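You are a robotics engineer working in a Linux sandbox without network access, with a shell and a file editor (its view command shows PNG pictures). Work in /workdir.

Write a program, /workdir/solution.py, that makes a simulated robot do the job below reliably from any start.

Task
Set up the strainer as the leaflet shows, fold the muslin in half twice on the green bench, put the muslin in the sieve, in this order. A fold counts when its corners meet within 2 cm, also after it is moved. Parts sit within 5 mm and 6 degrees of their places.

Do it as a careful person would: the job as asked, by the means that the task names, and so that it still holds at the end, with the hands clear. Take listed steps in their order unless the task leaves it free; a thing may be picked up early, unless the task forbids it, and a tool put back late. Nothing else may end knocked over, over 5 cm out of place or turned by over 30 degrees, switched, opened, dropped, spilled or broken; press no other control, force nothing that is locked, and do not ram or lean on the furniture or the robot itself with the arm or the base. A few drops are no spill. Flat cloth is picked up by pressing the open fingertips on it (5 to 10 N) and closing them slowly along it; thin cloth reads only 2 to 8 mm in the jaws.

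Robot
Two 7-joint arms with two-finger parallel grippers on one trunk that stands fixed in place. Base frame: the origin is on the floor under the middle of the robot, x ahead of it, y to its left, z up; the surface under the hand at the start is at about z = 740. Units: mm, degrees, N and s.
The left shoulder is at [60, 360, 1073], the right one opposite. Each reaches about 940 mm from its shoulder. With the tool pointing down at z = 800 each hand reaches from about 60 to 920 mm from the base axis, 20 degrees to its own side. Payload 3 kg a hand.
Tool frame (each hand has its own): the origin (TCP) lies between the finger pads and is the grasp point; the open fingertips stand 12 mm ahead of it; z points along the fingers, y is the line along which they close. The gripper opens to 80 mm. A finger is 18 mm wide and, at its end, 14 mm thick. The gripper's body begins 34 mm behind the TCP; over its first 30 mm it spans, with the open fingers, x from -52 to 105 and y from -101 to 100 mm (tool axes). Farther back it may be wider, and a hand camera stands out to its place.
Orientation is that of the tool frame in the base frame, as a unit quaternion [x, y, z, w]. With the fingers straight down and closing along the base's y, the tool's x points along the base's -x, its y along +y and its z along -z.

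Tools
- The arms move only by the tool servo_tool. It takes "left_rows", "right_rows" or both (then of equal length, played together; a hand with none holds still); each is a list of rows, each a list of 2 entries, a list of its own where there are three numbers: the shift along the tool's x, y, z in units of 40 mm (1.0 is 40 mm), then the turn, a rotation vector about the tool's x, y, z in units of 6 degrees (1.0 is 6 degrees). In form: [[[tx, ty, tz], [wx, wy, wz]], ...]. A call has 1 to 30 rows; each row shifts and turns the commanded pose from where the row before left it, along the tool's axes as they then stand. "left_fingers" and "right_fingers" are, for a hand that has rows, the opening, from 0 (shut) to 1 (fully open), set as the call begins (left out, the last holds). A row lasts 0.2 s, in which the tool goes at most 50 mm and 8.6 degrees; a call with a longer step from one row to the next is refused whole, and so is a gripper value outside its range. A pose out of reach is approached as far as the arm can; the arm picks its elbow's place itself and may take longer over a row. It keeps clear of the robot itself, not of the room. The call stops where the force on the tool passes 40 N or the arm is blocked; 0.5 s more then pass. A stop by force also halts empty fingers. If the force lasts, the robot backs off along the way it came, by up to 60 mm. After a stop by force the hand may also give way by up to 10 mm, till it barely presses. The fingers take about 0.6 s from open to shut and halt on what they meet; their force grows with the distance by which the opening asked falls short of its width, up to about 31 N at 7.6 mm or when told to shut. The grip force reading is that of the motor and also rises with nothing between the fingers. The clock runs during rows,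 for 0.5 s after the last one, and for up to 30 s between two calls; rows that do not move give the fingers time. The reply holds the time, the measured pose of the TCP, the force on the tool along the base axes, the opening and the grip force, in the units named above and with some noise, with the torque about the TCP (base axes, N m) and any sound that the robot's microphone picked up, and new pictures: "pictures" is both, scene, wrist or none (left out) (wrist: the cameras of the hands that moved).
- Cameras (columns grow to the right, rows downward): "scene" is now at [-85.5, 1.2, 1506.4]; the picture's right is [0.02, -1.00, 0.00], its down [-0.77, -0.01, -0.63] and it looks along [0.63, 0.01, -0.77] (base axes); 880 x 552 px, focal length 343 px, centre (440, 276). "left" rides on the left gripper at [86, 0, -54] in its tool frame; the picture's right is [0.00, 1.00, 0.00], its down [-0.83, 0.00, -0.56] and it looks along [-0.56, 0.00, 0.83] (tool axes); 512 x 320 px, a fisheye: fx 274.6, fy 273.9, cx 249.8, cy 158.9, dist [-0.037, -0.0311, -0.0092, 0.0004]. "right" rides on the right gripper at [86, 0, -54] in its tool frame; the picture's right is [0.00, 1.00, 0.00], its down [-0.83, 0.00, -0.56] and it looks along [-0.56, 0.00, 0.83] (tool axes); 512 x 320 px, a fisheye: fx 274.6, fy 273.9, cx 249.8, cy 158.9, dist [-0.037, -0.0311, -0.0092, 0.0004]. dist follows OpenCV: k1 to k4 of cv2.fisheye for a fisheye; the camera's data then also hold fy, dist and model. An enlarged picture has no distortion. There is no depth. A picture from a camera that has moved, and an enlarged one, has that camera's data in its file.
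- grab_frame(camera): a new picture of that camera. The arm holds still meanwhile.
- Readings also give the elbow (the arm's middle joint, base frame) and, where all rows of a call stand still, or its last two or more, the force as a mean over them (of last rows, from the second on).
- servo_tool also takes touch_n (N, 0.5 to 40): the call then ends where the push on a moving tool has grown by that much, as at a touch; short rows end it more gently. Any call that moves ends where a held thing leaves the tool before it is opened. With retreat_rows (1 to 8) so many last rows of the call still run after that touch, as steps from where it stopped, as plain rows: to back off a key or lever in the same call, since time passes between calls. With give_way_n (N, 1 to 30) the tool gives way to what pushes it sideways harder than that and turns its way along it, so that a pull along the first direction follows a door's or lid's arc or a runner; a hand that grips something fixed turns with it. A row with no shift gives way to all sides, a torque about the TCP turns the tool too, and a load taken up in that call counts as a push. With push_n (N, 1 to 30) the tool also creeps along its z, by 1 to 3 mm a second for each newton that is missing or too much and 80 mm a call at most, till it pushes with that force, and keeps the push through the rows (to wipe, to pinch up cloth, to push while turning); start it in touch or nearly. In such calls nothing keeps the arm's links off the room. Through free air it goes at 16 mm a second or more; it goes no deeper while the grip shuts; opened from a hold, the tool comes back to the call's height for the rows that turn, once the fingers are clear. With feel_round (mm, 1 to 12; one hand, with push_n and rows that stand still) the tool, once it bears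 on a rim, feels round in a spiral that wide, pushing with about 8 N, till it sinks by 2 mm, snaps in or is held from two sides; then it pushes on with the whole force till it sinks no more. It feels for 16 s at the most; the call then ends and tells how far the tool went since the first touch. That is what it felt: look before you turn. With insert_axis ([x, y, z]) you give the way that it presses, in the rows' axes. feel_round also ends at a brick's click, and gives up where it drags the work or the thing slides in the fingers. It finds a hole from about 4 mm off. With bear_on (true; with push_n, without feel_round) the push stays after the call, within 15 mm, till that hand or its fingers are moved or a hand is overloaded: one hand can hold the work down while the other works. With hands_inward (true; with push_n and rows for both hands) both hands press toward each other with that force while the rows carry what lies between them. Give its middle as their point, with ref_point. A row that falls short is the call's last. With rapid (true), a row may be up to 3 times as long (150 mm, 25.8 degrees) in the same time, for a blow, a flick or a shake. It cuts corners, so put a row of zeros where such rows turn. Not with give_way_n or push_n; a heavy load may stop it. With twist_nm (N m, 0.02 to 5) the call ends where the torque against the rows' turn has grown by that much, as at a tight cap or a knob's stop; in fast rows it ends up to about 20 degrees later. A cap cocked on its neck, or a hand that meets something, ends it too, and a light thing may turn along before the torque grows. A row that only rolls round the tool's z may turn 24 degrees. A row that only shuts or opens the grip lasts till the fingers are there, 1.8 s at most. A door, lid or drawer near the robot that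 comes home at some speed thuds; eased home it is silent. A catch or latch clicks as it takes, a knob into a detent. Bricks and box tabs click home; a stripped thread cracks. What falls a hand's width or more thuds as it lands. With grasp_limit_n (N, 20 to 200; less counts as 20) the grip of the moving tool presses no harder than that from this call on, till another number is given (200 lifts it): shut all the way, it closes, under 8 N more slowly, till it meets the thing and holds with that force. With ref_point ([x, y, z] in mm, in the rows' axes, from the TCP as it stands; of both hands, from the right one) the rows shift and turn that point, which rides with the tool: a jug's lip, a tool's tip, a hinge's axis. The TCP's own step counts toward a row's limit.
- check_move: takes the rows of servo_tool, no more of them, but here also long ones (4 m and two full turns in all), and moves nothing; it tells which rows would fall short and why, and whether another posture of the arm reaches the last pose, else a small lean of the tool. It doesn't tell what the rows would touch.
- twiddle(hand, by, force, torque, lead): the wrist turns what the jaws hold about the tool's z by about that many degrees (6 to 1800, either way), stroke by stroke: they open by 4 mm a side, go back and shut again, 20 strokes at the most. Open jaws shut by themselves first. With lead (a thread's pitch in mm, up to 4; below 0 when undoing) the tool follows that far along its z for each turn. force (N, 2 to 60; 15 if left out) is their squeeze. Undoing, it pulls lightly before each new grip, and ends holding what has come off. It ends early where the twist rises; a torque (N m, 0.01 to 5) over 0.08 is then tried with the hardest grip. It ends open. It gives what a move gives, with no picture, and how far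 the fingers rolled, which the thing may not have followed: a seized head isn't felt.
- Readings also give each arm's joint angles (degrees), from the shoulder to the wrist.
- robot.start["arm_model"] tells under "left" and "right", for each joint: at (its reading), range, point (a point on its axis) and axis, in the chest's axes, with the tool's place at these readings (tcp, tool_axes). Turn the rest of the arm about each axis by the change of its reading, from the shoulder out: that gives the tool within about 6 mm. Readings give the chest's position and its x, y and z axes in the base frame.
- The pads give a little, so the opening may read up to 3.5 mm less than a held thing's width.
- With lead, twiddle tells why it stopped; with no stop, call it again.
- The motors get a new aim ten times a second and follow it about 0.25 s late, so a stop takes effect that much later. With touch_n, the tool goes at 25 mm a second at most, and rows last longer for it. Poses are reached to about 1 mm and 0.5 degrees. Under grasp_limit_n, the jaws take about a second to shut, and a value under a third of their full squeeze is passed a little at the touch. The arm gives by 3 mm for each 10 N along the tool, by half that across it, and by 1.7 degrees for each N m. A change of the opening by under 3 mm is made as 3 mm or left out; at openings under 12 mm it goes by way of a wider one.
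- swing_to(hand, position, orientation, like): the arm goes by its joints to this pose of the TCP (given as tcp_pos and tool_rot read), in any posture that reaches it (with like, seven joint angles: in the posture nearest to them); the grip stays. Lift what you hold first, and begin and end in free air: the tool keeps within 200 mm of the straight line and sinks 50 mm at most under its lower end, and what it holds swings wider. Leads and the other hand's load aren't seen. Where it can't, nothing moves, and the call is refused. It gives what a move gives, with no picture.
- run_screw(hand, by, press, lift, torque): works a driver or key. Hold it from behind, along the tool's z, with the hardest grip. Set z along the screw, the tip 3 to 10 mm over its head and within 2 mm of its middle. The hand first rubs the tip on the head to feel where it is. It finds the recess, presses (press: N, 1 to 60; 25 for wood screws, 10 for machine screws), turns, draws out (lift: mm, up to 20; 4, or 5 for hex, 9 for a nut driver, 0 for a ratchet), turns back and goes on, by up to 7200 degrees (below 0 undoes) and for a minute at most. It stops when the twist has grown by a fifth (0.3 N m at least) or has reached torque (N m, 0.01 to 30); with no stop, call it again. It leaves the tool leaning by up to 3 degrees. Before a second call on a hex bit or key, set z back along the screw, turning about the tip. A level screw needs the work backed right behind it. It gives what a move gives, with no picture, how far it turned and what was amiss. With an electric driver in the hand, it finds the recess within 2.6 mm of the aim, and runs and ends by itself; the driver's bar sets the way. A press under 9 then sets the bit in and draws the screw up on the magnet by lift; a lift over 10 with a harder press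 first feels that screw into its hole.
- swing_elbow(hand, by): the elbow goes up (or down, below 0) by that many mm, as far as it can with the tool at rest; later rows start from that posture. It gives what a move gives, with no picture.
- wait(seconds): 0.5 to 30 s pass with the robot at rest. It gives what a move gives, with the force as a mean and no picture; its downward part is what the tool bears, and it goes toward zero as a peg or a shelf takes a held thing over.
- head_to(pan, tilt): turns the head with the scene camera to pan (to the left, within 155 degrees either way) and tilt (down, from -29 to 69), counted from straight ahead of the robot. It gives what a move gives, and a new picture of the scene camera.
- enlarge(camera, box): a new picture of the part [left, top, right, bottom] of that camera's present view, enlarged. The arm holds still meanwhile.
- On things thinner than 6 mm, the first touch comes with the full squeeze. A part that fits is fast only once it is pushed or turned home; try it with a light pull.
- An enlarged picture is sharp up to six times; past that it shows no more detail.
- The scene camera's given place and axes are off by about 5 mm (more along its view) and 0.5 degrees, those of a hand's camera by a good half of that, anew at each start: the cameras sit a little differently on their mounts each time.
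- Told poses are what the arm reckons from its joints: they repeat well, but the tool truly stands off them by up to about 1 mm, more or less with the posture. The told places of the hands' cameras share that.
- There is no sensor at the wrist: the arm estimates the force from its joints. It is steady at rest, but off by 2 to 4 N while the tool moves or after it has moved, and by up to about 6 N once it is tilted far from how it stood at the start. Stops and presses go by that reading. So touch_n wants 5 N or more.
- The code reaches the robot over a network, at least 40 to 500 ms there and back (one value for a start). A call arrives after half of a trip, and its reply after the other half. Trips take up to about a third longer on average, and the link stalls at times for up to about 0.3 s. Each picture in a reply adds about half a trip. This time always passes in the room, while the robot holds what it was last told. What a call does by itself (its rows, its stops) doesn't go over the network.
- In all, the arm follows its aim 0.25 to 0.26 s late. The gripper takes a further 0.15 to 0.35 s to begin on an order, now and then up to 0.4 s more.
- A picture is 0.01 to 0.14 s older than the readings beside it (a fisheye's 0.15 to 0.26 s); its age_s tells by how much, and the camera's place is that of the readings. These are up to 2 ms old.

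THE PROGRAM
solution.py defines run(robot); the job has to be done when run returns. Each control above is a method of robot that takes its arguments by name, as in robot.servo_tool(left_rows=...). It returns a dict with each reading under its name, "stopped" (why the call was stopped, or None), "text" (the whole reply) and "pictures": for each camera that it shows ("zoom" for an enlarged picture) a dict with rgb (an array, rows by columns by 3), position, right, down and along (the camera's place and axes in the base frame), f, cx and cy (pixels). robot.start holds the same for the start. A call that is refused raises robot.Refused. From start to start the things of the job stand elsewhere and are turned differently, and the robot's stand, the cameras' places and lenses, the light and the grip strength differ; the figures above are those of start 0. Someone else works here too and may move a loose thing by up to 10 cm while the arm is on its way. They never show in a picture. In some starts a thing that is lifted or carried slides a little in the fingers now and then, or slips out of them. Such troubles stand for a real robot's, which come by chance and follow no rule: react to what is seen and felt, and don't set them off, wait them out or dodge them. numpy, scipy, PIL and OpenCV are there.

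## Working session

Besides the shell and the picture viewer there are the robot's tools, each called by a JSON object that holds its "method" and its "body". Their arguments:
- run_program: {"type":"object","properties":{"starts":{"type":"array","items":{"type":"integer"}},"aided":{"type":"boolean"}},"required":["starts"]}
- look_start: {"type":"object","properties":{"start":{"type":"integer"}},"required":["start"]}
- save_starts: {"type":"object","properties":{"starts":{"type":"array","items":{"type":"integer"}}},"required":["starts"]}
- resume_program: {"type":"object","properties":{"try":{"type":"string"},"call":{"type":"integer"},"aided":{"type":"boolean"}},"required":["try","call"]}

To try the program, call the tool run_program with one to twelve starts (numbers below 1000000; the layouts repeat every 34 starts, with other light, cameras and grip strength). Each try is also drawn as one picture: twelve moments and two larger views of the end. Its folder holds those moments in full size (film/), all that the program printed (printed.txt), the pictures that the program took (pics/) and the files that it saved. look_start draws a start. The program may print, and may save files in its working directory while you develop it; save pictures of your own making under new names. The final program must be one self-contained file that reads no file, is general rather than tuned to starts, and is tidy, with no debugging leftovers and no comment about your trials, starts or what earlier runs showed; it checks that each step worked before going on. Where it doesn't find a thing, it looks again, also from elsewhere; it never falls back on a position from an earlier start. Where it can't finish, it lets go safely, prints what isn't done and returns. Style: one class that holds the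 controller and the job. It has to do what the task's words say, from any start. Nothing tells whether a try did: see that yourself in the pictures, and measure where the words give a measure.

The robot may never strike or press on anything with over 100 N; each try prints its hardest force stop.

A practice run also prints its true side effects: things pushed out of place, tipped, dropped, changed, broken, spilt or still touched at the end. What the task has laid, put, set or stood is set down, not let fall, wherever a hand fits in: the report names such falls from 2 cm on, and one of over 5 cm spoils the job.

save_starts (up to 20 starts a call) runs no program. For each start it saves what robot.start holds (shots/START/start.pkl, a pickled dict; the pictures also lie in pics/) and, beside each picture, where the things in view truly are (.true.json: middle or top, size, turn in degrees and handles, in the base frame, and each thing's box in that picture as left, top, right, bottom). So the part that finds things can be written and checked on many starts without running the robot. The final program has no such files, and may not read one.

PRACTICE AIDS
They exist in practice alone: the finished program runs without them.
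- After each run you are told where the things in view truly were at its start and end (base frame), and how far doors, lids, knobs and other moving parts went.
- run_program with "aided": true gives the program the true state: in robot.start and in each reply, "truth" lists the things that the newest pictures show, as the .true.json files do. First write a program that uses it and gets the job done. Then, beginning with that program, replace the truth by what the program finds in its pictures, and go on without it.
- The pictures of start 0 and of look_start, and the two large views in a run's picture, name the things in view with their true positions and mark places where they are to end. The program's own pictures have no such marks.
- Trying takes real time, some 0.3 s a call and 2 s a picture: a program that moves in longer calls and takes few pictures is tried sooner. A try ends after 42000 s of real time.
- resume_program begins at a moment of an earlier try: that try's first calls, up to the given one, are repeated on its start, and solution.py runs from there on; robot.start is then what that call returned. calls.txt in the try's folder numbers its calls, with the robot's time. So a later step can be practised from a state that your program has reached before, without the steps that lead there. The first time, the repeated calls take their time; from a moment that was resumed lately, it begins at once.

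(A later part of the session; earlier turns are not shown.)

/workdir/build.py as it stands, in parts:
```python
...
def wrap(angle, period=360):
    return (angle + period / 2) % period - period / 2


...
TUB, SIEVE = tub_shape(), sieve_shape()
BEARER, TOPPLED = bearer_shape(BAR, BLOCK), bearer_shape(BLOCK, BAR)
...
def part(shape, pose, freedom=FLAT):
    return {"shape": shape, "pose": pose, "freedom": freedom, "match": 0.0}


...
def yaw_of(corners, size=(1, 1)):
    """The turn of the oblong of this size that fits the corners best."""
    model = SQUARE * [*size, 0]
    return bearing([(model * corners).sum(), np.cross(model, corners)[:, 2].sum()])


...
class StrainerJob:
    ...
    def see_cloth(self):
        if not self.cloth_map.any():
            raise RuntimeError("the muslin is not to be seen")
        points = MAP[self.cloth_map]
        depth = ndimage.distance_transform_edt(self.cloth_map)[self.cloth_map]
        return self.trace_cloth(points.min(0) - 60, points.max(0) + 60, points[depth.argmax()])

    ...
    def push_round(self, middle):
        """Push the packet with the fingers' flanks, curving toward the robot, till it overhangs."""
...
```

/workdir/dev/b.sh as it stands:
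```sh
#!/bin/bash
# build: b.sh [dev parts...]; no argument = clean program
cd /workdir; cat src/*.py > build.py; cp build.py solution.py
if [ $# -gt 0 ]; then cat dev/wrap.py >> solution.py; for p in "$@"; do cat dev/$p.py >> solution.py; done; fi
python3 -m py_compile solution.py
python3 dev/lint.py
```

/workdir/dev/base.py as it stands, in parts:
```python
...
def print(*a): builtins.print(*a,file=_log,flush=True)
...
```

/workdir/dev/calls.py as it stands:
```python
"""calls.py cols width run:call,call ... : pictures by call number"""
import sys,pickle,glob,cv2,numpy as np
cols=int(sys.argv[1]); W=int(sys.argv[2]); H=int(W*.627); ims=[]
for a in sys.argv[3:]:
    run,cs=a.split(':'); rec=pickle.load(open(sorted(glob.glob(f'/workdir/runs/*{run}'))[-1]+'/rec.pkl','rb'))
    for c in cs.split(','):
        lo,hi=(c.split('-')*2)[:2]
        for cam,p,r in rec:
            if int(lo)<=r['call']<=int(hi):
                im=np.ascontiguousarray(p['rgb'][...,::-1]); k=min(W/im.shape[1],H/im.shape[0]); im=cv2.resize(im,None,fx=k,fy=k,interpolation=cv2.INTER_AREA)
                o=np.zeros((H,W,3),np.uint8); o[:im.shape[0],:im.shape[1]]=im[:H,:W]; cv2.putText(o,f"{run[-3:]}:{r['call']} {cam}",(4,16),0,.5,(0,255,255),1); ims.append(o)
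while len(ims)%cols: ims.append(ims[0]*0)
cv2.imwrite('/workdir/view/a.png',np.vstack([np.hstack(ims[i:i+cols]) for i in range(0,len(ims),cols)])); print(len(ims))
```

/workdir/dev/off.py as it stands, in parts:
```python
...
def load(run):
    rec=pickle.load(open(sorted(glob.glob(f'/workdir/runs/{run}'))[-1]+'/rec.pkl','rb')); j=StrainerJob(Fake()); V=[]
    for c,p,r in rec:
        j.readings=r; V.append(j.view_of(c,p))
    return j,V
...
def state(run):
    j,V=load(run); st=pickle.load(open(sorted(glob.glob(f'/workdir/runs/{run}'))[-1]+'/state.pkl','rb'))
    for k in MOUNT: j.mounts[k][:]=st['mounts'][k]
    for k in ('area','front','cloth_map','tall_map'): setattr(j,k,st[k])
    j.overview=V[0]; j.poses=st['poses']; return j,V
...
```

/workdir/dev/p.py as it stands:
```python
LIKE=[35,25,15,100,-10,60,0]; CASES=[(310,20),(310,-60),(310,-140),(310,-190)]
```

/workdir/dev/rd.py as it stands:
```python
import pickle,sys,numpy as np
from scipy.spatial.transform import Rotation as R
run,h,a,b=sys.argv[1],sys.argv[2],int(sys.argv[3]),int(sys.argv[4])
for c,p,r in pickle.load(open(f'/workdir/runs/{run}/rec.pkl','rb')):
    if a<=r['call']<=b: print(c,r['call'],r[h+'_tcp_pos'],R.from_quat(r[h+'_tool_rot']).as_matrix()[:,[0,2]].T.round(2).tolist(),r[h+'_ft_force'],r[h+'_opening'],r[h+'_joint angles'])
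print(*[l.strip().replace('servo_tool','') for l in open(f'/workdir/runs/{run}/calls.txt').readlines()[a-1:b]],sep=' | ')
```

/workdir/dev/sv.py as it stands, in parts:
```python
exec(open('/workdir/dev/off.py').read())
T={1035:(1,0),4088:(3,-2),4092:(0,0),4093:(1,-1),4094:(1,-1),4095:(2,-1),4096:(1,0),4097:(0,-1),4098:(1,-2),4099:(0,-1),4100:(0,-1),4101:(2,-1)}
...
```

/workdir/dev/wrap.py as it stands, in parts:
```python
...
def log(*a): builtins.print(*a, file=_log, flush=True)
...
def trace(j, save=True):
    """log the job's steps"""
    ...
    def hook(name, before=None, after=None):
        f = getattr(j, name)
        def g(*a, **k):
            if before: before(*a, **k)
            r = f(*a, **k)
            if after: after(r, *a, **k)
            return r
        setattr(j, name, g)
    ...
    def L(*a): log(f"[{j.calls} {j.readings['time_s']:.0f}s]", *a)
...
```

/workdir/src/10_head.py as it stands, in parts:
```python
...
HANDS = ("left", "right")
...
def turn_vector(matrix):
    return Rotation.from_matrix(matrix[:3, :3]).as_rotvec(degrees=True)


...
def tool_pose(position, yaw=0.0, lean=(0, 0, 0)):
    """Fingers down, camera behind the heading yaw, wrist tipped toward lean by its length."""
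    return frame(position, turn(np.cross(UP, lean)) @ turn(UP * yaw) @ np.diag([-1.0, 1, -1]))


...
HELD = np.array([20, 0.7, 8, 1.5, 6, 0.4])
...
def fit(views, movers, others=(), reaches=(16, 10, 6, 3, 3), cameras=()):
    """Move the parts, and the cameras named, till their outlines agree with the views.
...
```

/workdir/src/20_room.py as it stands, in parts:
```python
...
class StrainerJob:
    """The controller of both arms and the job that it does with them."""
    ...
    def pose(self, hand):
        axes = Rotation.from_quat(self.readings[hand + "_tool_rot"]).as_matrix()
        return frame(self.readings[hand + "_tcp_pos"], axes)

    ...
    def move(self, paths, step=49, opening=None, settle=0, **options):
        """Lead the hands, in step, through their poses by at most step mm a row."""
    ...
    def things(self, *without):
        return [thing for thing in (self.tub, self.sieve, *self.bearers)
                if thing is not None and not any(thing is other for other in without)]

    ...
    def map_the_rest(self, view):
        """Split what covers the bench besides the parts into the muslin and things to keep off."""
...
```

```bash
cd /workdir && sed -n '/front/,$p' runs/127_start5103/log.txt | grep -v survey | cut -c1-130; python3 dev/rd.py 127_start5103 left 400 410 | tail -4; sed -n '/take . sieve/,/front/p' runs/127_start5108/log.txt | cut -c1-130;  python3 dev/rd.py 127_start5108 left 125 160 | grep -v ^scene
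```

```text
[179 287s] front 360.2 348.0
[182 292s] cloth [[465,142],[524,-87],[738,-44],[704,200]] a0.53 m61 s21 
[193 313s] cloth [[372,232],[416,-80],[726,-48],[688,260]] a0.95 m11 s15 
[206 338s] cloth [[382,238],[411,-79],[728,-49],[698,245]] a0.93 m18 s17 
[219 363s] cloth [[377,234],[412,-79],[718,-61],[692,254]] a0.95 m13 s16 
[232 388s] cloth [[385,239],[408,-78],[720,-61],[697,245]] a0.94 m14 s20 
[245 410s] cloth [[377,236],[407,-79],[716,-64],[690,251]] a0.95 m12 s16 
[258 431s] cloth [[385,240],[404,-78],[716,-66],[698,242]] a0.94 m13 s20 
[271 456s] cloth [[377,236],[400,-78],[712,-71],[690,247]] a0.95 m11 s14 
[284 478s] cloth [[386,240],[398,-78],[710,-72],[700,239]] a0.95 m11 s17 
[297 501s] cloth [[376,236],[396,-79],[710,-68],[689,246]] a0.95 m10 s15 
[310 524s] cloth [[386,242],[396,-76],[710,-72],[698,239]] a0.95 m12 s18 
[323 546s] cloth [[374,236],[396,-78],[709,-68],[688,246]] a0.95 m10 s16 
[336 570s] cloth [[385,242],[394,-76],[710,-74],[698,238]] a0.96 m11 s17 
[349 594s] cloth [[377,236],[386,-80],[700,-82],[692,236]] a0.95 m10 s14 
[362 615s] cloth [[386,243],[384,-74],[700,-82],[700,234]] a0.96 m8 s12 
[371 635s]   jaws [2.2, 2.1]
[380 660s] cloth [[362,154],[334,0],[658,-4],[675,156]] a0.49 m15 s8 
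[394 692s]   jaws [2.2]
[400 708s] cloth [[538,160],[510,7],[662,-8],[694,148]] a0.25 m10 s9 
[407 725s] STOP stopped in row 5 (left hand): the force on the tool passed its limit at 40 N (the readings are from after the stop
[407 727s] PRINT Setback: stopped in row 5 (left hand): the force on the tool passed its limit at 40 N (the readings are from afte
[411 734s] cloth [[437,17],[540,-102],[670,-1],[581,116]] a0.26 m10 s13 
[428 773s] cloth [[338,77],[332,-78],[495,-85],[508,68]] a0.27 m6 s8 
[428 773s]   overhang 29
[442 804s]   jaws [3.2]
[444 809s]   jaws [3.2]
[454 838s] inspect 7
[457 845s] PRINT The job is done.
[458 845s] END
scene 400 [299.7, 639.9, 1120.0] [[-0.94, 0.34, 0.0], [0.0, 0.0, -1.0]] [0.0, -0.2, -0.2] 40.0 [-49.3, -34.1, -0.2, 144.1, -0.1, 69.9, -69.4]
left 403 [616.0, 182.7, 779.0] [[0.14, 0.96, 0.24], [0.04, 0.24, -0.97]] [-0.6, -0.5, -1.2] 79.9 [-6.0, 39.2, 26.3, 113.1, -47.2, 43.1, -44.1]
scene 410 [300.6, 639.9, 1120.7] [[-0.94, 0.34, -0.0], [0.0, 0.0, -1.0]] [-0.2, -0.5, -1.2] 79.9 [-60.5, -34.6, 9.5, 143.9, 5.8, 70.3, -74.8]
400 708.4 s enlarge | 401 713.9 s  | 402 715.4 s  | 403 715.7 s grab_frame | 404 717.0 s  | 405 718.5 s  | 406 725.2 s  | 407 726.9 s  | 408 728.6 s  | 409 733.9 s  | 410 734.2 s enlarge
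[114 164s] take r sieve 558 232 740 g 0 0 
[127 186s]   held [ 4.5  0.3 -3.7] [-0.1  0.2  0.1]
[133 192s]   held [ 5.3  0.4 -4.6] [ 0.2 -0.9  0.1]
[139 197s]   held [ 5.5  0.8 -5. ] [ 0.2 -2.   0.2]
[144 201s]   held [ 5.7  0.4 -4.9] [ 0.1 -2.9  0.1]
[151 206s]   held [ 5.6  0.5 -4.4] [ 0.2 -4.1  0.2]
[162 221s]   NOT seated [ 5.4 -1.7  6.1] [ 0.4 -2.4 -0. ] m0.98
[163 221s] survey [ 563 -430  740]0.98 [ 568 -433  829]0.95 [ 539 -500  814]0.95 [ 563 -430  814]0.96 [ 588 -359  814]0.88
[164 221s] take r sieve 568 -433 829 g 0 0 
[172 231s]   held [ 3.1 -0.2 -3.7] [0.4 0.5 0.4]
[177 235s]   held [ 2.2 -0.4 -4.3] [ 0.6 -0.8  0.2]
[202 262s]   seated [-0.7 -0.9  0. ] [ 0.2 -0.   0. ] m0.95
[203 262s] survey [ 563 -430  740]0.97 [ 563 -430  823]0.95 [ 539 -500  814]0.95 [ 563 -430  814]0.96 [ 588 -359  814]0.88
[207 274s] front 259.8 252.0
right 126 [300.2, 640.1, 1120.2] [[-0.94, 0.34, 0.0], [-0.0, 0.0, -1.0]] [0.1, -0.8, 0.2] 80.0 [-48.7, -33.9, -0.5, 144.0, -0.5, 70.0, -69.0]
right 132 [300.3, 640.0, 1120.2] [[-0.94, 0.34, 0.0], [-0.0, 0.0, -1.0]] [-0.3, -1.5, 0.3] 80.0 [-48.7, -33.9, -0.5, 144.0, -0.5, 70.0, -69.0]
right 138 [300.3, 639.9, 1120.3] [[-0.94, 0.34, 0.0], [-0.0, 0.0, -1.0]] [-0.4, -1.5, 0.2] 80.0 [-48.7, -33.9, -0.5, 144.0, -0.5, 70.0, -69.0]
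right 143 [300.3, 640.0, 1120.2] [[-0.94, 0.34, 0.0], [-0.0, 0.0, -1.0]] [-0.9, -1.7, -0.1] 80.0 [-48.7, -33.9, -0.5, 144.0, -0.5, 70.0, -69.0]
right 150 [300.3, 640.0, 1120.2] [[-0.94, 0.34, 0.0], [-0.0, 0.0, -1.0]] [-0.9, -1.5, 0.2] 80.0 [-48.7, -33.9, -0.5, 144.0, -0.5, 70.0, -69.0]
right 158 [300.3, 640.0, 1120.2] [[-0.94, 0.34, 0.0], [-0.0, 0.0, -1.0]] [-0.9, -1.6, 0.5] 80.0 [-48.7, -33.9, -0.5, 144.0, -0.5, 70.0, -69.0]
right 160 [300.3, 639.9, 1120.2] [[-0.94, 0.34, 0.0], [-0.0, 0.0, -1.0]] [-1.1, -1.8, 0.4] 80.0 [-48.7, -33.9, -0.5, 144.0, -0.5, 70.0, -69.0]
125 186.2 s  | 126 186.2 s grab_frame | 127 186.3 s enlarge | 128 187.6 s  | 129 188.4 s  | 130 191.0 s  | 131 191.7 s  | 132 191.8 s grab_frame | 133 191.9 s enlarge | 134 192.9 s  | 135 193.8 s  | 136 196.0 s  | 137 196.9 s  | 138 197.0 s grab_frame | 139 197.1 s enlarge | 140 198.0 s  | 141 200.0 s  | 142 200.8 s  | 143 200.8 s grab_frame | 144 201.0 s enlarge | 145 201.9 s  | 146 202.7 s  | 147 203.4 s  | 148 205.6 s  | 149 206.4 s  | 150 206.5 s grab_frame | 151 206.6 s enlarge | 152 207.6 s  | 153 208.3 s  | 154 210.6 s  | 155 211.4 s  | 156 213.2 s  | 157 215.4 s  | 158 215.4 s grab_frame | 159 217.8 s  | 160 217.9 s grab_frame
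```

```bash
cd /workdir && cat dev/embed.py dev/r3.py; head -c 600 dev/st.py; cat > dev/rows.py <<'E'
# recompute the rows of push_round offline
exec(open('/workdir/dev/off.py').read())
run,call=sys.argv[1],int(sys.argv[2])
j,V=state(run); rec=pickle.load(open(f'/workdir/runs/{run}/rec.pkl','rb'))
j.tub=part(TUB,j.poses[0]); j.sieve=part(SIEVE,j.poses[1]); j.bearers=[part(BEARER,p) for p in j.poses[2:]]
i=[r['call'] for c,p,r in rec].index(call)
j.readings=rec[i][2]; j.map_the_rest(V[i-1]); j.zoom=lambda *a:V[i]
c=j.see_cloth(); print(c[:,:2].round().tolist()); j.open_side+=wrap(yaw_of(c)-j.open_side,90)
j.come_to_cloth=j.set_fingers=lambda *a,**k:0
def mv(p,**k):
    if 'push_n' in k: open('/workdir/dev/pp.py','w').write('PP=np.array(%s)\n'%np.round(p['left'],5).tolist()); sys.exit()
j.move=mv; j.push_round(c.mean(0))
E
python3 dev/rows.py 127_start5103 400; cat > dev/pq.py <<'E'
def run(robot):
    j=StrainerJob(robot); trace(j,False)
    j.hook('servo',after=lambda r,**k:j.L(len(k['left_rows']),j.readings['stopped'],j.readings['left_tcp_pos'],j.readings['left_ft_force'],j.readings['left_ft_torque'],j.readings['left_joint angles']))
    try: j.move({'left':PP},step=4.5,push_n=4)
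    except Exception as e: log(e)
    robot.grab_frame(camera='left')
E
dev/b.sh pp pq
```

```text
import sys,glob,base64,zlib,pickle
run=sorted(glob.glob(f'/workdir/runs/{sys.argv[1]}'))[-1]
b=base64.b85encode(zlib.compress(open(run+'/'+(sys.argv[2] if len(sys.argv)>2 else 'state')+'.pkl','rb').read())).decode()
open('/workdir/dev/st.py','w').write(f'''
import base64,zlib
def restore(robot):
    st=pickle.loads(zlib.decompress(base64.b85decode({b!r})))
    if 'arm_model' not in robot.start: robot.start['arm_model']={pickle.load(open('/workdir/shots/0/start.pkl','rb'))['arm_model']!r}
    j=StrainerJob(robot); trace(j)
    for k in ('mounts','area','front','cloth_map','tall_map'): setattr(j,k,st[k])
    P=st['poses']; j.tub=part(TUB,P[0]); j.sieve=part(SIEVE,P[1]); j.bearers=[part(BEARER,p) for p in P[2:]]
    for t in j.things(j.tub):
        if t['pose'][2,3]>800: t['seat']=relative(P[0],t['pose'])
    j.overview=j.look('scene'); return j
''')
def run(robot):
    j=restore(robot)
    try:
        j.repeat(j.muslin_step,20); j.repeat(j.inspect,1); j.park(); j.zoom_on(j.sieve['pose'][:3,3],170); j.L('END')
    except Exception: log(*[l for l in traceback.format_exc().splitlines() if "^" not in l][-3:])
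    finally: dump(j)

import base64,zlib
def restore(robot):
    st=pickle.loads(zlib.decompress(base64.b85decode('c%1Fhe{7s}9l-In>kpbrU>VL|Bns%#NSsW`HrVVPD<fu?O*2HJ$t>4$;}-fW*E@9)<HY`;dPd@&0wFO3@ec^dB0+JBq0J0`sL($IQG*Kj2bdYaFlI=E)awroDcc@&eeUtOd%gZ>@7m{{`+Pso`#|&5rA-YBz7}+rTL*?pgT;|x{&mYpUv4lLl-CZH28Q>q@97&V<kk<A`iuLrg+g|JP<}^GA=fuFI8rQ>`ijB9pxm->Wl(M#yl(N5gF&WYEa-0R4JLx!L1(5h(>fO9+sZB1755M4=0DQ3cXKd#^WuM3l^eGPyLRo`F;}thBhyd}dMCRtxn=6(8-Mxw>Y0z+P(HkA>yhd2owMb`FMaZTGxtC9_+7In{xIEjPUo>buRk??(^sDP^b=40Diu^dR&MUk?JWlR)_nW?5c!TbkFch4(|d-e+E?|gNq4<)#ly!w+LV6m@WI(bTb@mAII;DE17H7f>hL31{qWVx9!lMveXV`R(~mCRw571``uyqcx}|yaq[[538.0, 160.0], [510.0, 7.0], [662.0, -8.0], [694.0, 148.0]]
```

{"method": "resume_program", "body": {"try": "127_start5103", "call": 405}}

```text
start 5103: the program ran to its end; ended at 736 s after 4 calls; force stops 0; side effects: muslin is still touched; picture: runs/128_start5103/film.png
truly, at the start (base frame, mm): straining tub middle [687.0, -312.0, 777.0], turned 0.0 degrees; wooden bearer middle [439.0, 432.0, 759.0], turned 92.0 degrees; wooden bearer middle [394.0, 100.0, 759.0], turned -91.0 degrees; wooden bearer middle [468.0, -277.0, 759.0], turned -117.0 degrees; sieve middle [609.0, 371.0, 758.0], turned 2.0 degrees; muslin middle [617.0, 53.0, 750.0], its own corners [[467.0, 148.0, 741.0], [524.0, -87.0, 741.0], [734.0, -44.0, 741.0], [709.0, 202.0, 741.0]], 57% lying open; green bench top [720.0, 50.0, 740.0], turned -90.0 degrees; sieve top [609.0, 371.0, 744.0], turned 2.0 degrees; leaflet middle [948.0, 42.0, 873.0], turned -95.0 degrees
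truly, at the end (base frame, mm): straining tub middle [688.0, -314.0, 777.0], turned 0.0 degrees; wooden bearer middle [689.0, -239.0, 814.0], turned 0.0 degrees; wooden bearer middle [688.0, -313.0, 814.0], turned 180.0 degrees; wooden bearer middle [686.0, -388.0, 814.0], turned 180.0 degrees; sieve middle [689.0, -314.0, 841.0], turned -90.0 degrees; muslin middle [424.0, -3.0, 745.0], its own corners [[342.0, -68.0, 743.0], [344.0, -69.0, 743.0], [341.0, -77.0, 742.0], [347.0, -69.0, 741.0]], 28% lying open; green bench top [720.0, 50.0, 740.0], turned -90.0 degrees; sieve top [689.0, -314.0, 827.0], turned 0.0 degrees; leaflet middle [948.0, 42.0, 873.0], turned -95.0 degrees
```

```bash
cd /workdir && cat runs/128*/log.txt | cut -c1-330; ls runs/128*/pics | tail -3
```

```text
[1 725s] 30 None [622.9, 68.5, 753.8] [3.0, 3.2, 4.6] [0.45, 0.18, 0.16] [-0.6, 49.2, 30.7, 103.8, -54.6, 40.4, -70.4]
[2 732s] 30 None [554.7, -22.3, 752.3] [4.1, -0.5, 2.2] [0.09, -0.1, 0.43] [-2.6, 55.0, 42.4, 104.2, -54.5, 43.1, -112.8]
[3 736s] 16 None [506.4, -19.8, 752.3] [5.3, -0.4, 6.3] [0.34, -0.32, 0.16] [-3.0, 50.7, 42.4, 112.9, -56.4, 39.2, -107.0]
458_left.json
458_left.png
```

```bash
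cd /workdir && python3 dev/rd.py 127_start5108 right 118 200 | grep -v ^scene | cut -c1-190 | head -16; python3 dev/calls.py 3 430 127_start5108:126,127,132,133,150,151
```

```text
right 118 [454.8, 184.5, 799.1] [[0.43, -0.9, 0.0], [0.0, -0.0, -1.0]] [1.0, -0.1, -0.2] 22.9 [20.3, 52.5, 39.3, 94.9, -42.2, 48.5, -37.7]
right 121 [455.3, 185.0, 760.9] [[0.44, -0.9, -0.0], [0.0, 0.0, -1.0]] [0.0, 0.0, 0.1] 9.0 [22.3, 56.4, 36.7, 93.1, -44.1, 45.9, -37.3]
right 126 [601.5, -322.8, 889.6] [[-0.95, 0.32, -0.01], [0.01, -0.01, -1.0]] [-0.2, 0.4, -2.1] 9.0 [-15.0, 15.6, 18.7, 129.0, -8.9, 36.0, 29.2]
right 132 [605.3, -323.8, 849.6] [[-0.95, 0.32, -0.01], [0.01, -0.01, -1.0]] [0.4, -0.4, -2.9] 9.0 [-15.8, 21.5, 18.9, 128.0, -14.1, 32.1, 32.8]
right 138 [605.2, -324.4, 849.3] [[-0.95, 0.32, 0.01], [-0.01, 0.0, -1.0]] [-0.7, 1.0, 0.1] 9.0 [-16.2, 21.8, 19.3, 127.5, -12.7, 33.0, 31.4]
right 143 [605.3, -324.0, 849.9] [[-0.95, 0.32, 0.03], [-0.03, 0.01, -1.0]] [0.4, 0.3, 0.3] 9.0 [-16.4, 22.0, 19.5, 126.7, -11.8, 34.6, 30.5]
right 150 [605.8, -324.2, 849.3] [[-0.94, 0.33, 0.04], [-0.04, 0.01, -1.0]] [-0.1, 1.4, -1.2] 9.0 [-16.4, 22.4, 19.5, 126.1, -11.2, 35.5, 30.2]
right 158 [606.9, -325.9, 988.4] [[-0.95, 0.32, 0.07], [-0.07, 0.02, -1.0]] [-0.3, 0.1, -0.4] 22.9 [-18.4, 8.0, 22.2, 121.1, -1.9, 55.4, 23.4]
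right 160 [568.6, -439.3, 1028.1] [[-0.95, 0.32, 0.07], [-0.07, 0.02, -1.0]] [1.0, -0.6, -0.8] 22.9 [-24.7, -0.8, 15.7, 125.2, 0.9, 59.6, 9.0]
right 166 [531.1, -540.6, 980.3] [[-0.95, 0.32, -0.04], [0.04, -0.01, -1.0]] [0.4, -1.5, 0.3] 60.0 [-28.3, -1.4, 7.2, 135.3, 0.4, 43.8, -2.5]
right 168 [529.5, -539.4, 888.1] [[-0.95, 0.32, -0.04], [0.04, -0.01, -1.0]] [0.4, 0.4, 0.4] 22.9 [-27.7, 9.1, 6.6, 138.7, -1.4, 29.7, -1.6]
right 171 [530.7, -539.1, 849.8] [[-0.95, 0.32, -0.05], [0.04, -0.02, -1.0]] [-0.5, 0.1, -0.4] 9.0 [-29.7, 14.7, 8.3, 138.5, -5.2, 24.4, 1.7]
right 176 [529.5, -537.4, 885.0] [[-0.95, 0.32, -0.01], [0.01, 0.01, -1.0]] [-0.3, -0.6, -2.6] 9.0 [-30.4, 10.0, 9.4, 137.5, -2.1, 32.2, -0.8]
right 183 [528.7, -537.0, 845.9] [[-0.95, 0.32, 0.01], [-0.01, 0.01, -1.0]] [0.0, -0.7, -2.1] 9.0 [-29.5, 15.7, 8.3, 136.7, -3.6, 28.5, 0.3]
right 188 [528.2, -536.7, 845.8] [[-0.95, 0.32, -0.01], [0.01, 0.0, -1.0]] [1.2, -0.7, -2.6] 9.0 [-29.1, 15.4, 7.9, 137.5, -4.0, 27.0, 0.7]
right 194 [525.2, -535.6, 845.4] [[-0.95, 0.32, -0.0], [0.0, 0.0, -1.0]] [0.9, -1.6, 0.0] 9.0 [-29.0, 15.0, 7.7, 138.1, -3.8, 26.9, 0.7]
6
```

View /workdir/view/a.png

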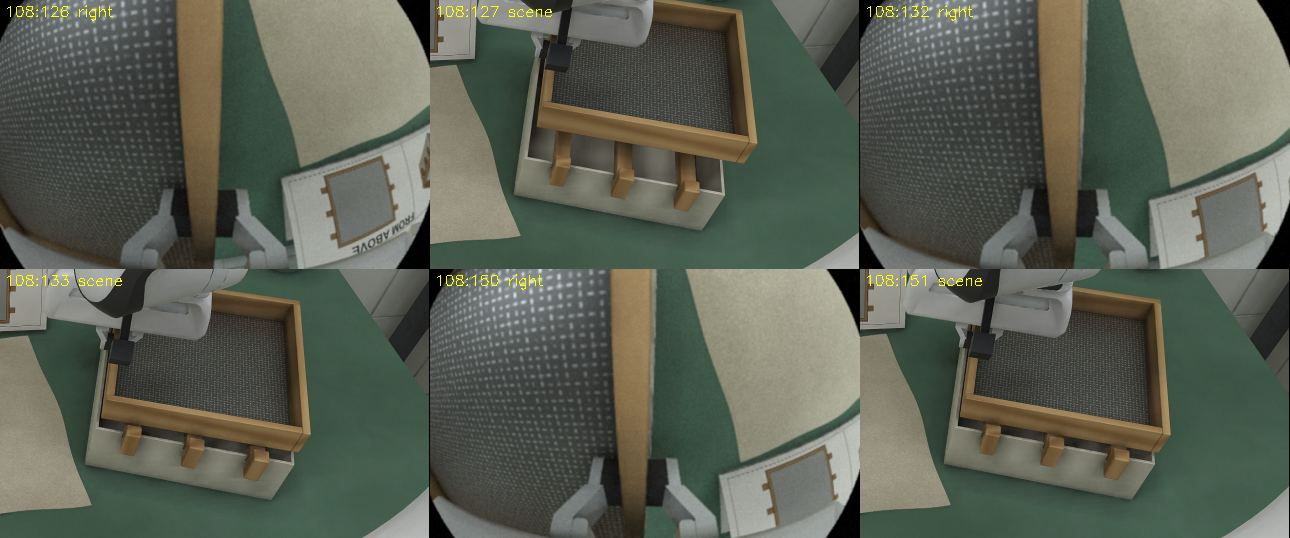

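```bash
cd /workdir && grep -n "^def fit" -A52 src/10_head.py; cat > dev/hs.py <<'E'
exec(open('/workdir/dev/off.py').read())
from multiprocessing import Pool
def one(run):
    j,V=state(run); rec=pickle.load(open(f'/workdir/runs/{run}/rec.pkl','rb')); out=[]
    j.tub=part(TUB,j.poses[0]); j.bearers=[part(BEARER,p) for p in j.poses[2:]]
    for i,(c,p,r) in enumerate(rec[:-1]):
        if c in HANDS and 7.5<r[c+'_opening']<10.5 and rec[i+1][0]=='scene' and len(out)<3:
            j.readings=r; T=j.pose(c)
            opts=[part(SIEVE,T@np.linalg.inv(tool_pose((0,s*113.5,21))),HELD) for s in (1,-1)]
            noms=[o['pose'] for o in opts]
            for o in opts: fit(V[i:i+2],[o,dict(j.tub)],j.bearers)
            k=int(opts[1]['match']>opts[0]['match']); N=noms[k]
            D=lambda o:(lambda d:[d[0,3],d[2,3],turn_vector(d)[1]])(np.linalg.inv(T)@o['pose']@np.linalg.inv(N)@T)
            b=part(SIEVE,N,np.array([.01,.7,8,.01,6,.4])); fit(V[i:i+1],[b],j.things())
            d=part(SIEVE,b['pose'],np.array([20,.7,.01,1.5,.01,.4])); fit(V[i:i+2],[d,dict(j.tub)],j.bearers)
            out.append(' '.join('%4.1f'%x for x in D(opts[k]))+' /'+' '.join('%4.1f'%x for x in D(b)[1:])+' /%4.1f'%D(d)[0])
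    return run[-4:]+' '+' | '.join(out)
runs=[p.split('/')[-1] for p in sorted(glob.glob('/workdir/runs/12[27]_*'))]
with Pool(4) as P: print(*P.map(one,runs),sep='\n')
E
OMP_NUM_THREADS=1 python3 dev/hs.py
```

```text
343:def fit(views, movers, others=(), reaches=(16, 10, 6, 3, 3), cameras=()):
344-    """Move the parts, and the cameras named, till their outlines agree with the views.
345-
346-    Each part's match becomes the share of the sighted points of its outline that were in place.
347-    """
348-    mounts = {view["camera"]: view["mount"] for view in views if view["camera"] in cameras}
349-    slack = np.concatenate([m["freedom"] for m in movers] + [MOUNT[name] for name in mounts])
350-    moved = np.concatenate([np.zeros(6 * len(movers)), *mounts.values()])
351-    for reach in reaches:
352-        rows, offsets, noises = [np.zeros((0, len(slack)))], [[]], [[]]
353-        for index, thing in enumerate(movers):
354-            matched = [np.zeros(4)]
355-            for view in views:
356-                points, normals, pixel = outline(view, thing, [*movers, *others])
357-                if not len(points):
358-                    continue
359-                offset, found = find_edges(view, thing["shape"]["colour"], points, normals,
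360-                                           np.maximum(reach, 4 * pixel))
361-                matched.append(found & (np.abs(offset) < np.maximum(2, 1.5 * pixel)))
362-                row = np.zeros((len(points), len(slack) // 6, 6))
363-                row[:, index] = leverage(thing["pose"], points, normals)
364-                if view["camera"] in mounts:
365-                    column = len(movers) + list(mounts).index(view["camera"])
366-                    row[:, column] = -leverage(camera_pose(view), points, normals)
367-                rows.append(row.reshape(len(points), -1)[found])
368-                offsets.append(offset[found])
369-                noises.append(np.hypot(0.2, 0.5 * pixel[found]))
370-            thing.update(match=np.concatenate(matched).mean(), sighted=sum(map(len, matched)))
371-        rows, offsets, noises = np.vstack(rows), np.concatenate(offsets), np.concatenate(noises)
372-        step = np.zeros(len(slack))
373-        for scale in (reach, reach / 2, reach / 4, reach / 6, reach / 6):
374-            misfit = (offsets - rows @ step) / np.maximum(scale, 1.5 * noises)
375-            weighted = rows.T / (1 + misfit ** 2) / (3 * noises) ** 2
376-            step = np.linalg.solve(weighted @ rows + np.diag(slack ** -2.0),
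377-                                   weighted @ offsets - moved / slack ** 2)
378-        moved += step
379-        steps = step.reshape(-1, 6)
380-        for thing, change in zip(movers, steps):
381-            thing["pose"] = thing["pose"] @ frame(change[:3], turn(change[3:]))
382-        for mount, change in zip(mounts.values(), steps[len(movers):]):
383-            mount += change
384-
385-
386-def likely_poses(view, shape, colours, area, known, count):
387-    """The poses on the bench at which the part's footprint is best filled by these colours."""
388-    cell = 4.0
389-    grid = ground_grid(*area, cell, shape["rest"])
390-    boxes = shape["boxes"][shape["tones"] == shape["colour"]]
391-    bottom, top = boxes[:, 0, 2].min(), BAR / 2 if shape is BEARER else boxes[:, 1, 2].max()
392-    mask = np.ones(grid.shape[:2], bool)
393-    for height in (bottom + 8, top - 4):
394-        mask &= np.isin(colours_at(view, grid + UP * height), colours)
395-        mask[mask] = cast(view, grid[mask] + UP * height, known)[1] != shape["colour"]
4102  2.1  0.5  0.1 /-1.7  1.3 / 2.0 |  2.1  0.9  0.2 /-1.5  1.3 / 1.9 |  2.6  1.7  0.2 /-1.7  1.2 / 2.6
4103  0.1  1.3 -0.2 /-1.2  0.8 / 0.1 |  0.0  0.6 -0.1 /-1.1  0.7 /-0.4 | -0.1  2.1 -0.2 /-1.4  0.5 /-0.9
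4104  1.3  1.4  0.2 /-0.7  0.9 / 1.5 |  2.3  2.3  0.1 /-0.9  0.8 / 1.5 |  2.2  1.5  0.2 /-1.3  1.2 / 2.0
4105  0.0  2.7 -0.5 /-1.1  1.3 / 0.5 | -0.1  2.1  0.1 /-1.1  2.1 / 5.3 |  0.4  3.2 -0.4 /-1.3  1.0 / 1.0
4106  1.0 -0.2 -0.1 /-2.0  0.7 / 0.4 |  1.2 -0.4 -0.1 /-1.7  0.9 / 1.3 |  0.9 -0.2 -0.1 /-1.2  1.2 / 1.0
4107  1.4  0.5  0.1 /-2.2  0.6 / 0.1 |  2.0  0.1  0.1 /-1.6  0.4 / 1.6 |  2.0  0.6  0.2 /-1.3  0.6 / 1.1
4108 -0.7  1.3 -0.2 /-2.8  1.5 /-1.1 | -1.8 27.7 -0.8 /13.8 -5.7 /-2.0 | -1.3  2.1  0.1 /-2.3  1.0 /-1.1
4109  2.3  1.4 -0.2 /-1.5  0.5 / 1.9 |  4.3 -1.6 -0.9 /-1.3  0.4 / 7.4 |  4.6  0.3 -0.0 /-0.8  0.5 / 7.7
4110 -0.9  0.8 -0.0 /-2.1  1.4 /-0.9 | -0.9  0.5  0.1 /-2.1  1.4 /-0.8 |  1.2  1.3  0.1 /-2.3  1.0 / 1.3
4111  0.1  0.7 -0.2 /-1.9  1.2 / 0.2 |  0.1  1.6 -0.3 /-1.6  1.2 / 0.6 |  2.3 -3.9  0.3 /-3.7  1.5 / 1.3
4112  0.1  0.9 -0.5 /-1.6  0.6 / 0.2 |  0.0 -0.1 -0.2 /-1.6  0.4 /-0.4 |  0.8  0.9 -0.4 /-1.7  0.5 / 0.6
4113  0.2  1.0 -0.3 /-1.5  0.4 /-0.2 |  1.3  0.7 -0.3 /-1.5  1.3 / 1.0 | -0.4 -0.4  0.3 /-2.1  1.4 /-0.4
5100  2.1 -0.2  0.2 /-1.8  0.9 / 2.6 |  2.9 -1.0  0.2 /-1.5  1.3 / 5.4 |  3.3 -1.6  0.2 /-1.9  0.5 / 4.6
5101  1.2  0.8 -0.2 /-2.1  0.7 / 1.2 |  2.6 -0.5  0.8 /-2.0  0.7 / 1.0 |  2.5  1.9  0.3 /-1.9  0.8 / 1.1
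5102  1.4 -0.7  0.7 /-1.7  0.7 / 1.0 | -2.3 -1.3  0.7 /-1.6  0.5 /-4.3 |  0.9  1.8  2.7 /-2.4  1.8 /-5.3
5103 -0.2  2.1  0.3 /-2.6  0.8 /-0.5 | -0.5  2.2  0.2 /-2.3  0.8 /-0.6 |  1.6 -1.6  0.1 /-2.2  0.9 / 0.6
5104  0.1  1.5 -0.1 /-1.3  1.5 / 1.6 | -0.4 -3.4  2.2 /-3.9  1.8 /-0.1 | -1.6 -2.1  5.3 /-4.9  4.0 / 0.2
5105  1.0  1.3 -0.0 /-2.8  0.9 / 0.2 |  1.3 -0.0 -0.1 /-2.5  0.6 / 1.2 |  1.3  0.0  0.1 /-4.2  1.5 / 1.3
5106  0.4  1.6  0.0 /-0.9  0.9 / 0.4 |  0.5  1.6  0.1 /-1.3  1.0 / 0.4 | -0.0  1.1  0.1 /-2.9  0.6 /-2.3
5107 -0.2  0.6 -0.0 /-1.3  0.7 /-0.2 |  0.0  1.2 -0.1 /-1.2  0.7 /-0.1 |  1.5 -1.5  0.6 /-3.0  0.4 / 1.8
5108  2.5  0.3  0.2 /-2.1  1.9 / 2.6 |  4.2 -3.3  0.3 /-2.2  0.4 / 3.2 |  5.1 -4.3 -0.9 /-3.6  1.8 / 7.7
5109 -0.7  1.9 -0.2 /-2.4  0.2 /-0.7 | -0.3  2.4 -0.0 /-1.9  0.5 /-1.0 |  1.5 -0.8  0.2 /-2.6  1.0 / 1.5
5110 -0.1  1.0 -0.3 /-1.8  0.3 /-0.3 |  0.3  1.7 -0.3 /-1.1  0.5 / 0.1 |  1.0 -1.1  0.4 /-2.8  0.9 / 1.1
5111  2.2 -1.8  0.5 /-3.6  0.5 / 2.4 |  2.6  0.5  0.1 /-3.4  0.7 / 3.6 |  2.9  0.7 -0.1 /-2.9  0.9 / 3.2
```

```bash
cd /workdir && cp -r src dev/src_bak6 && dev/b.sh full && df -h . | tail -1 && du -sh runs
```

```text
/dev/vda        252G   15G   68G  18% /
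13G	runs
```

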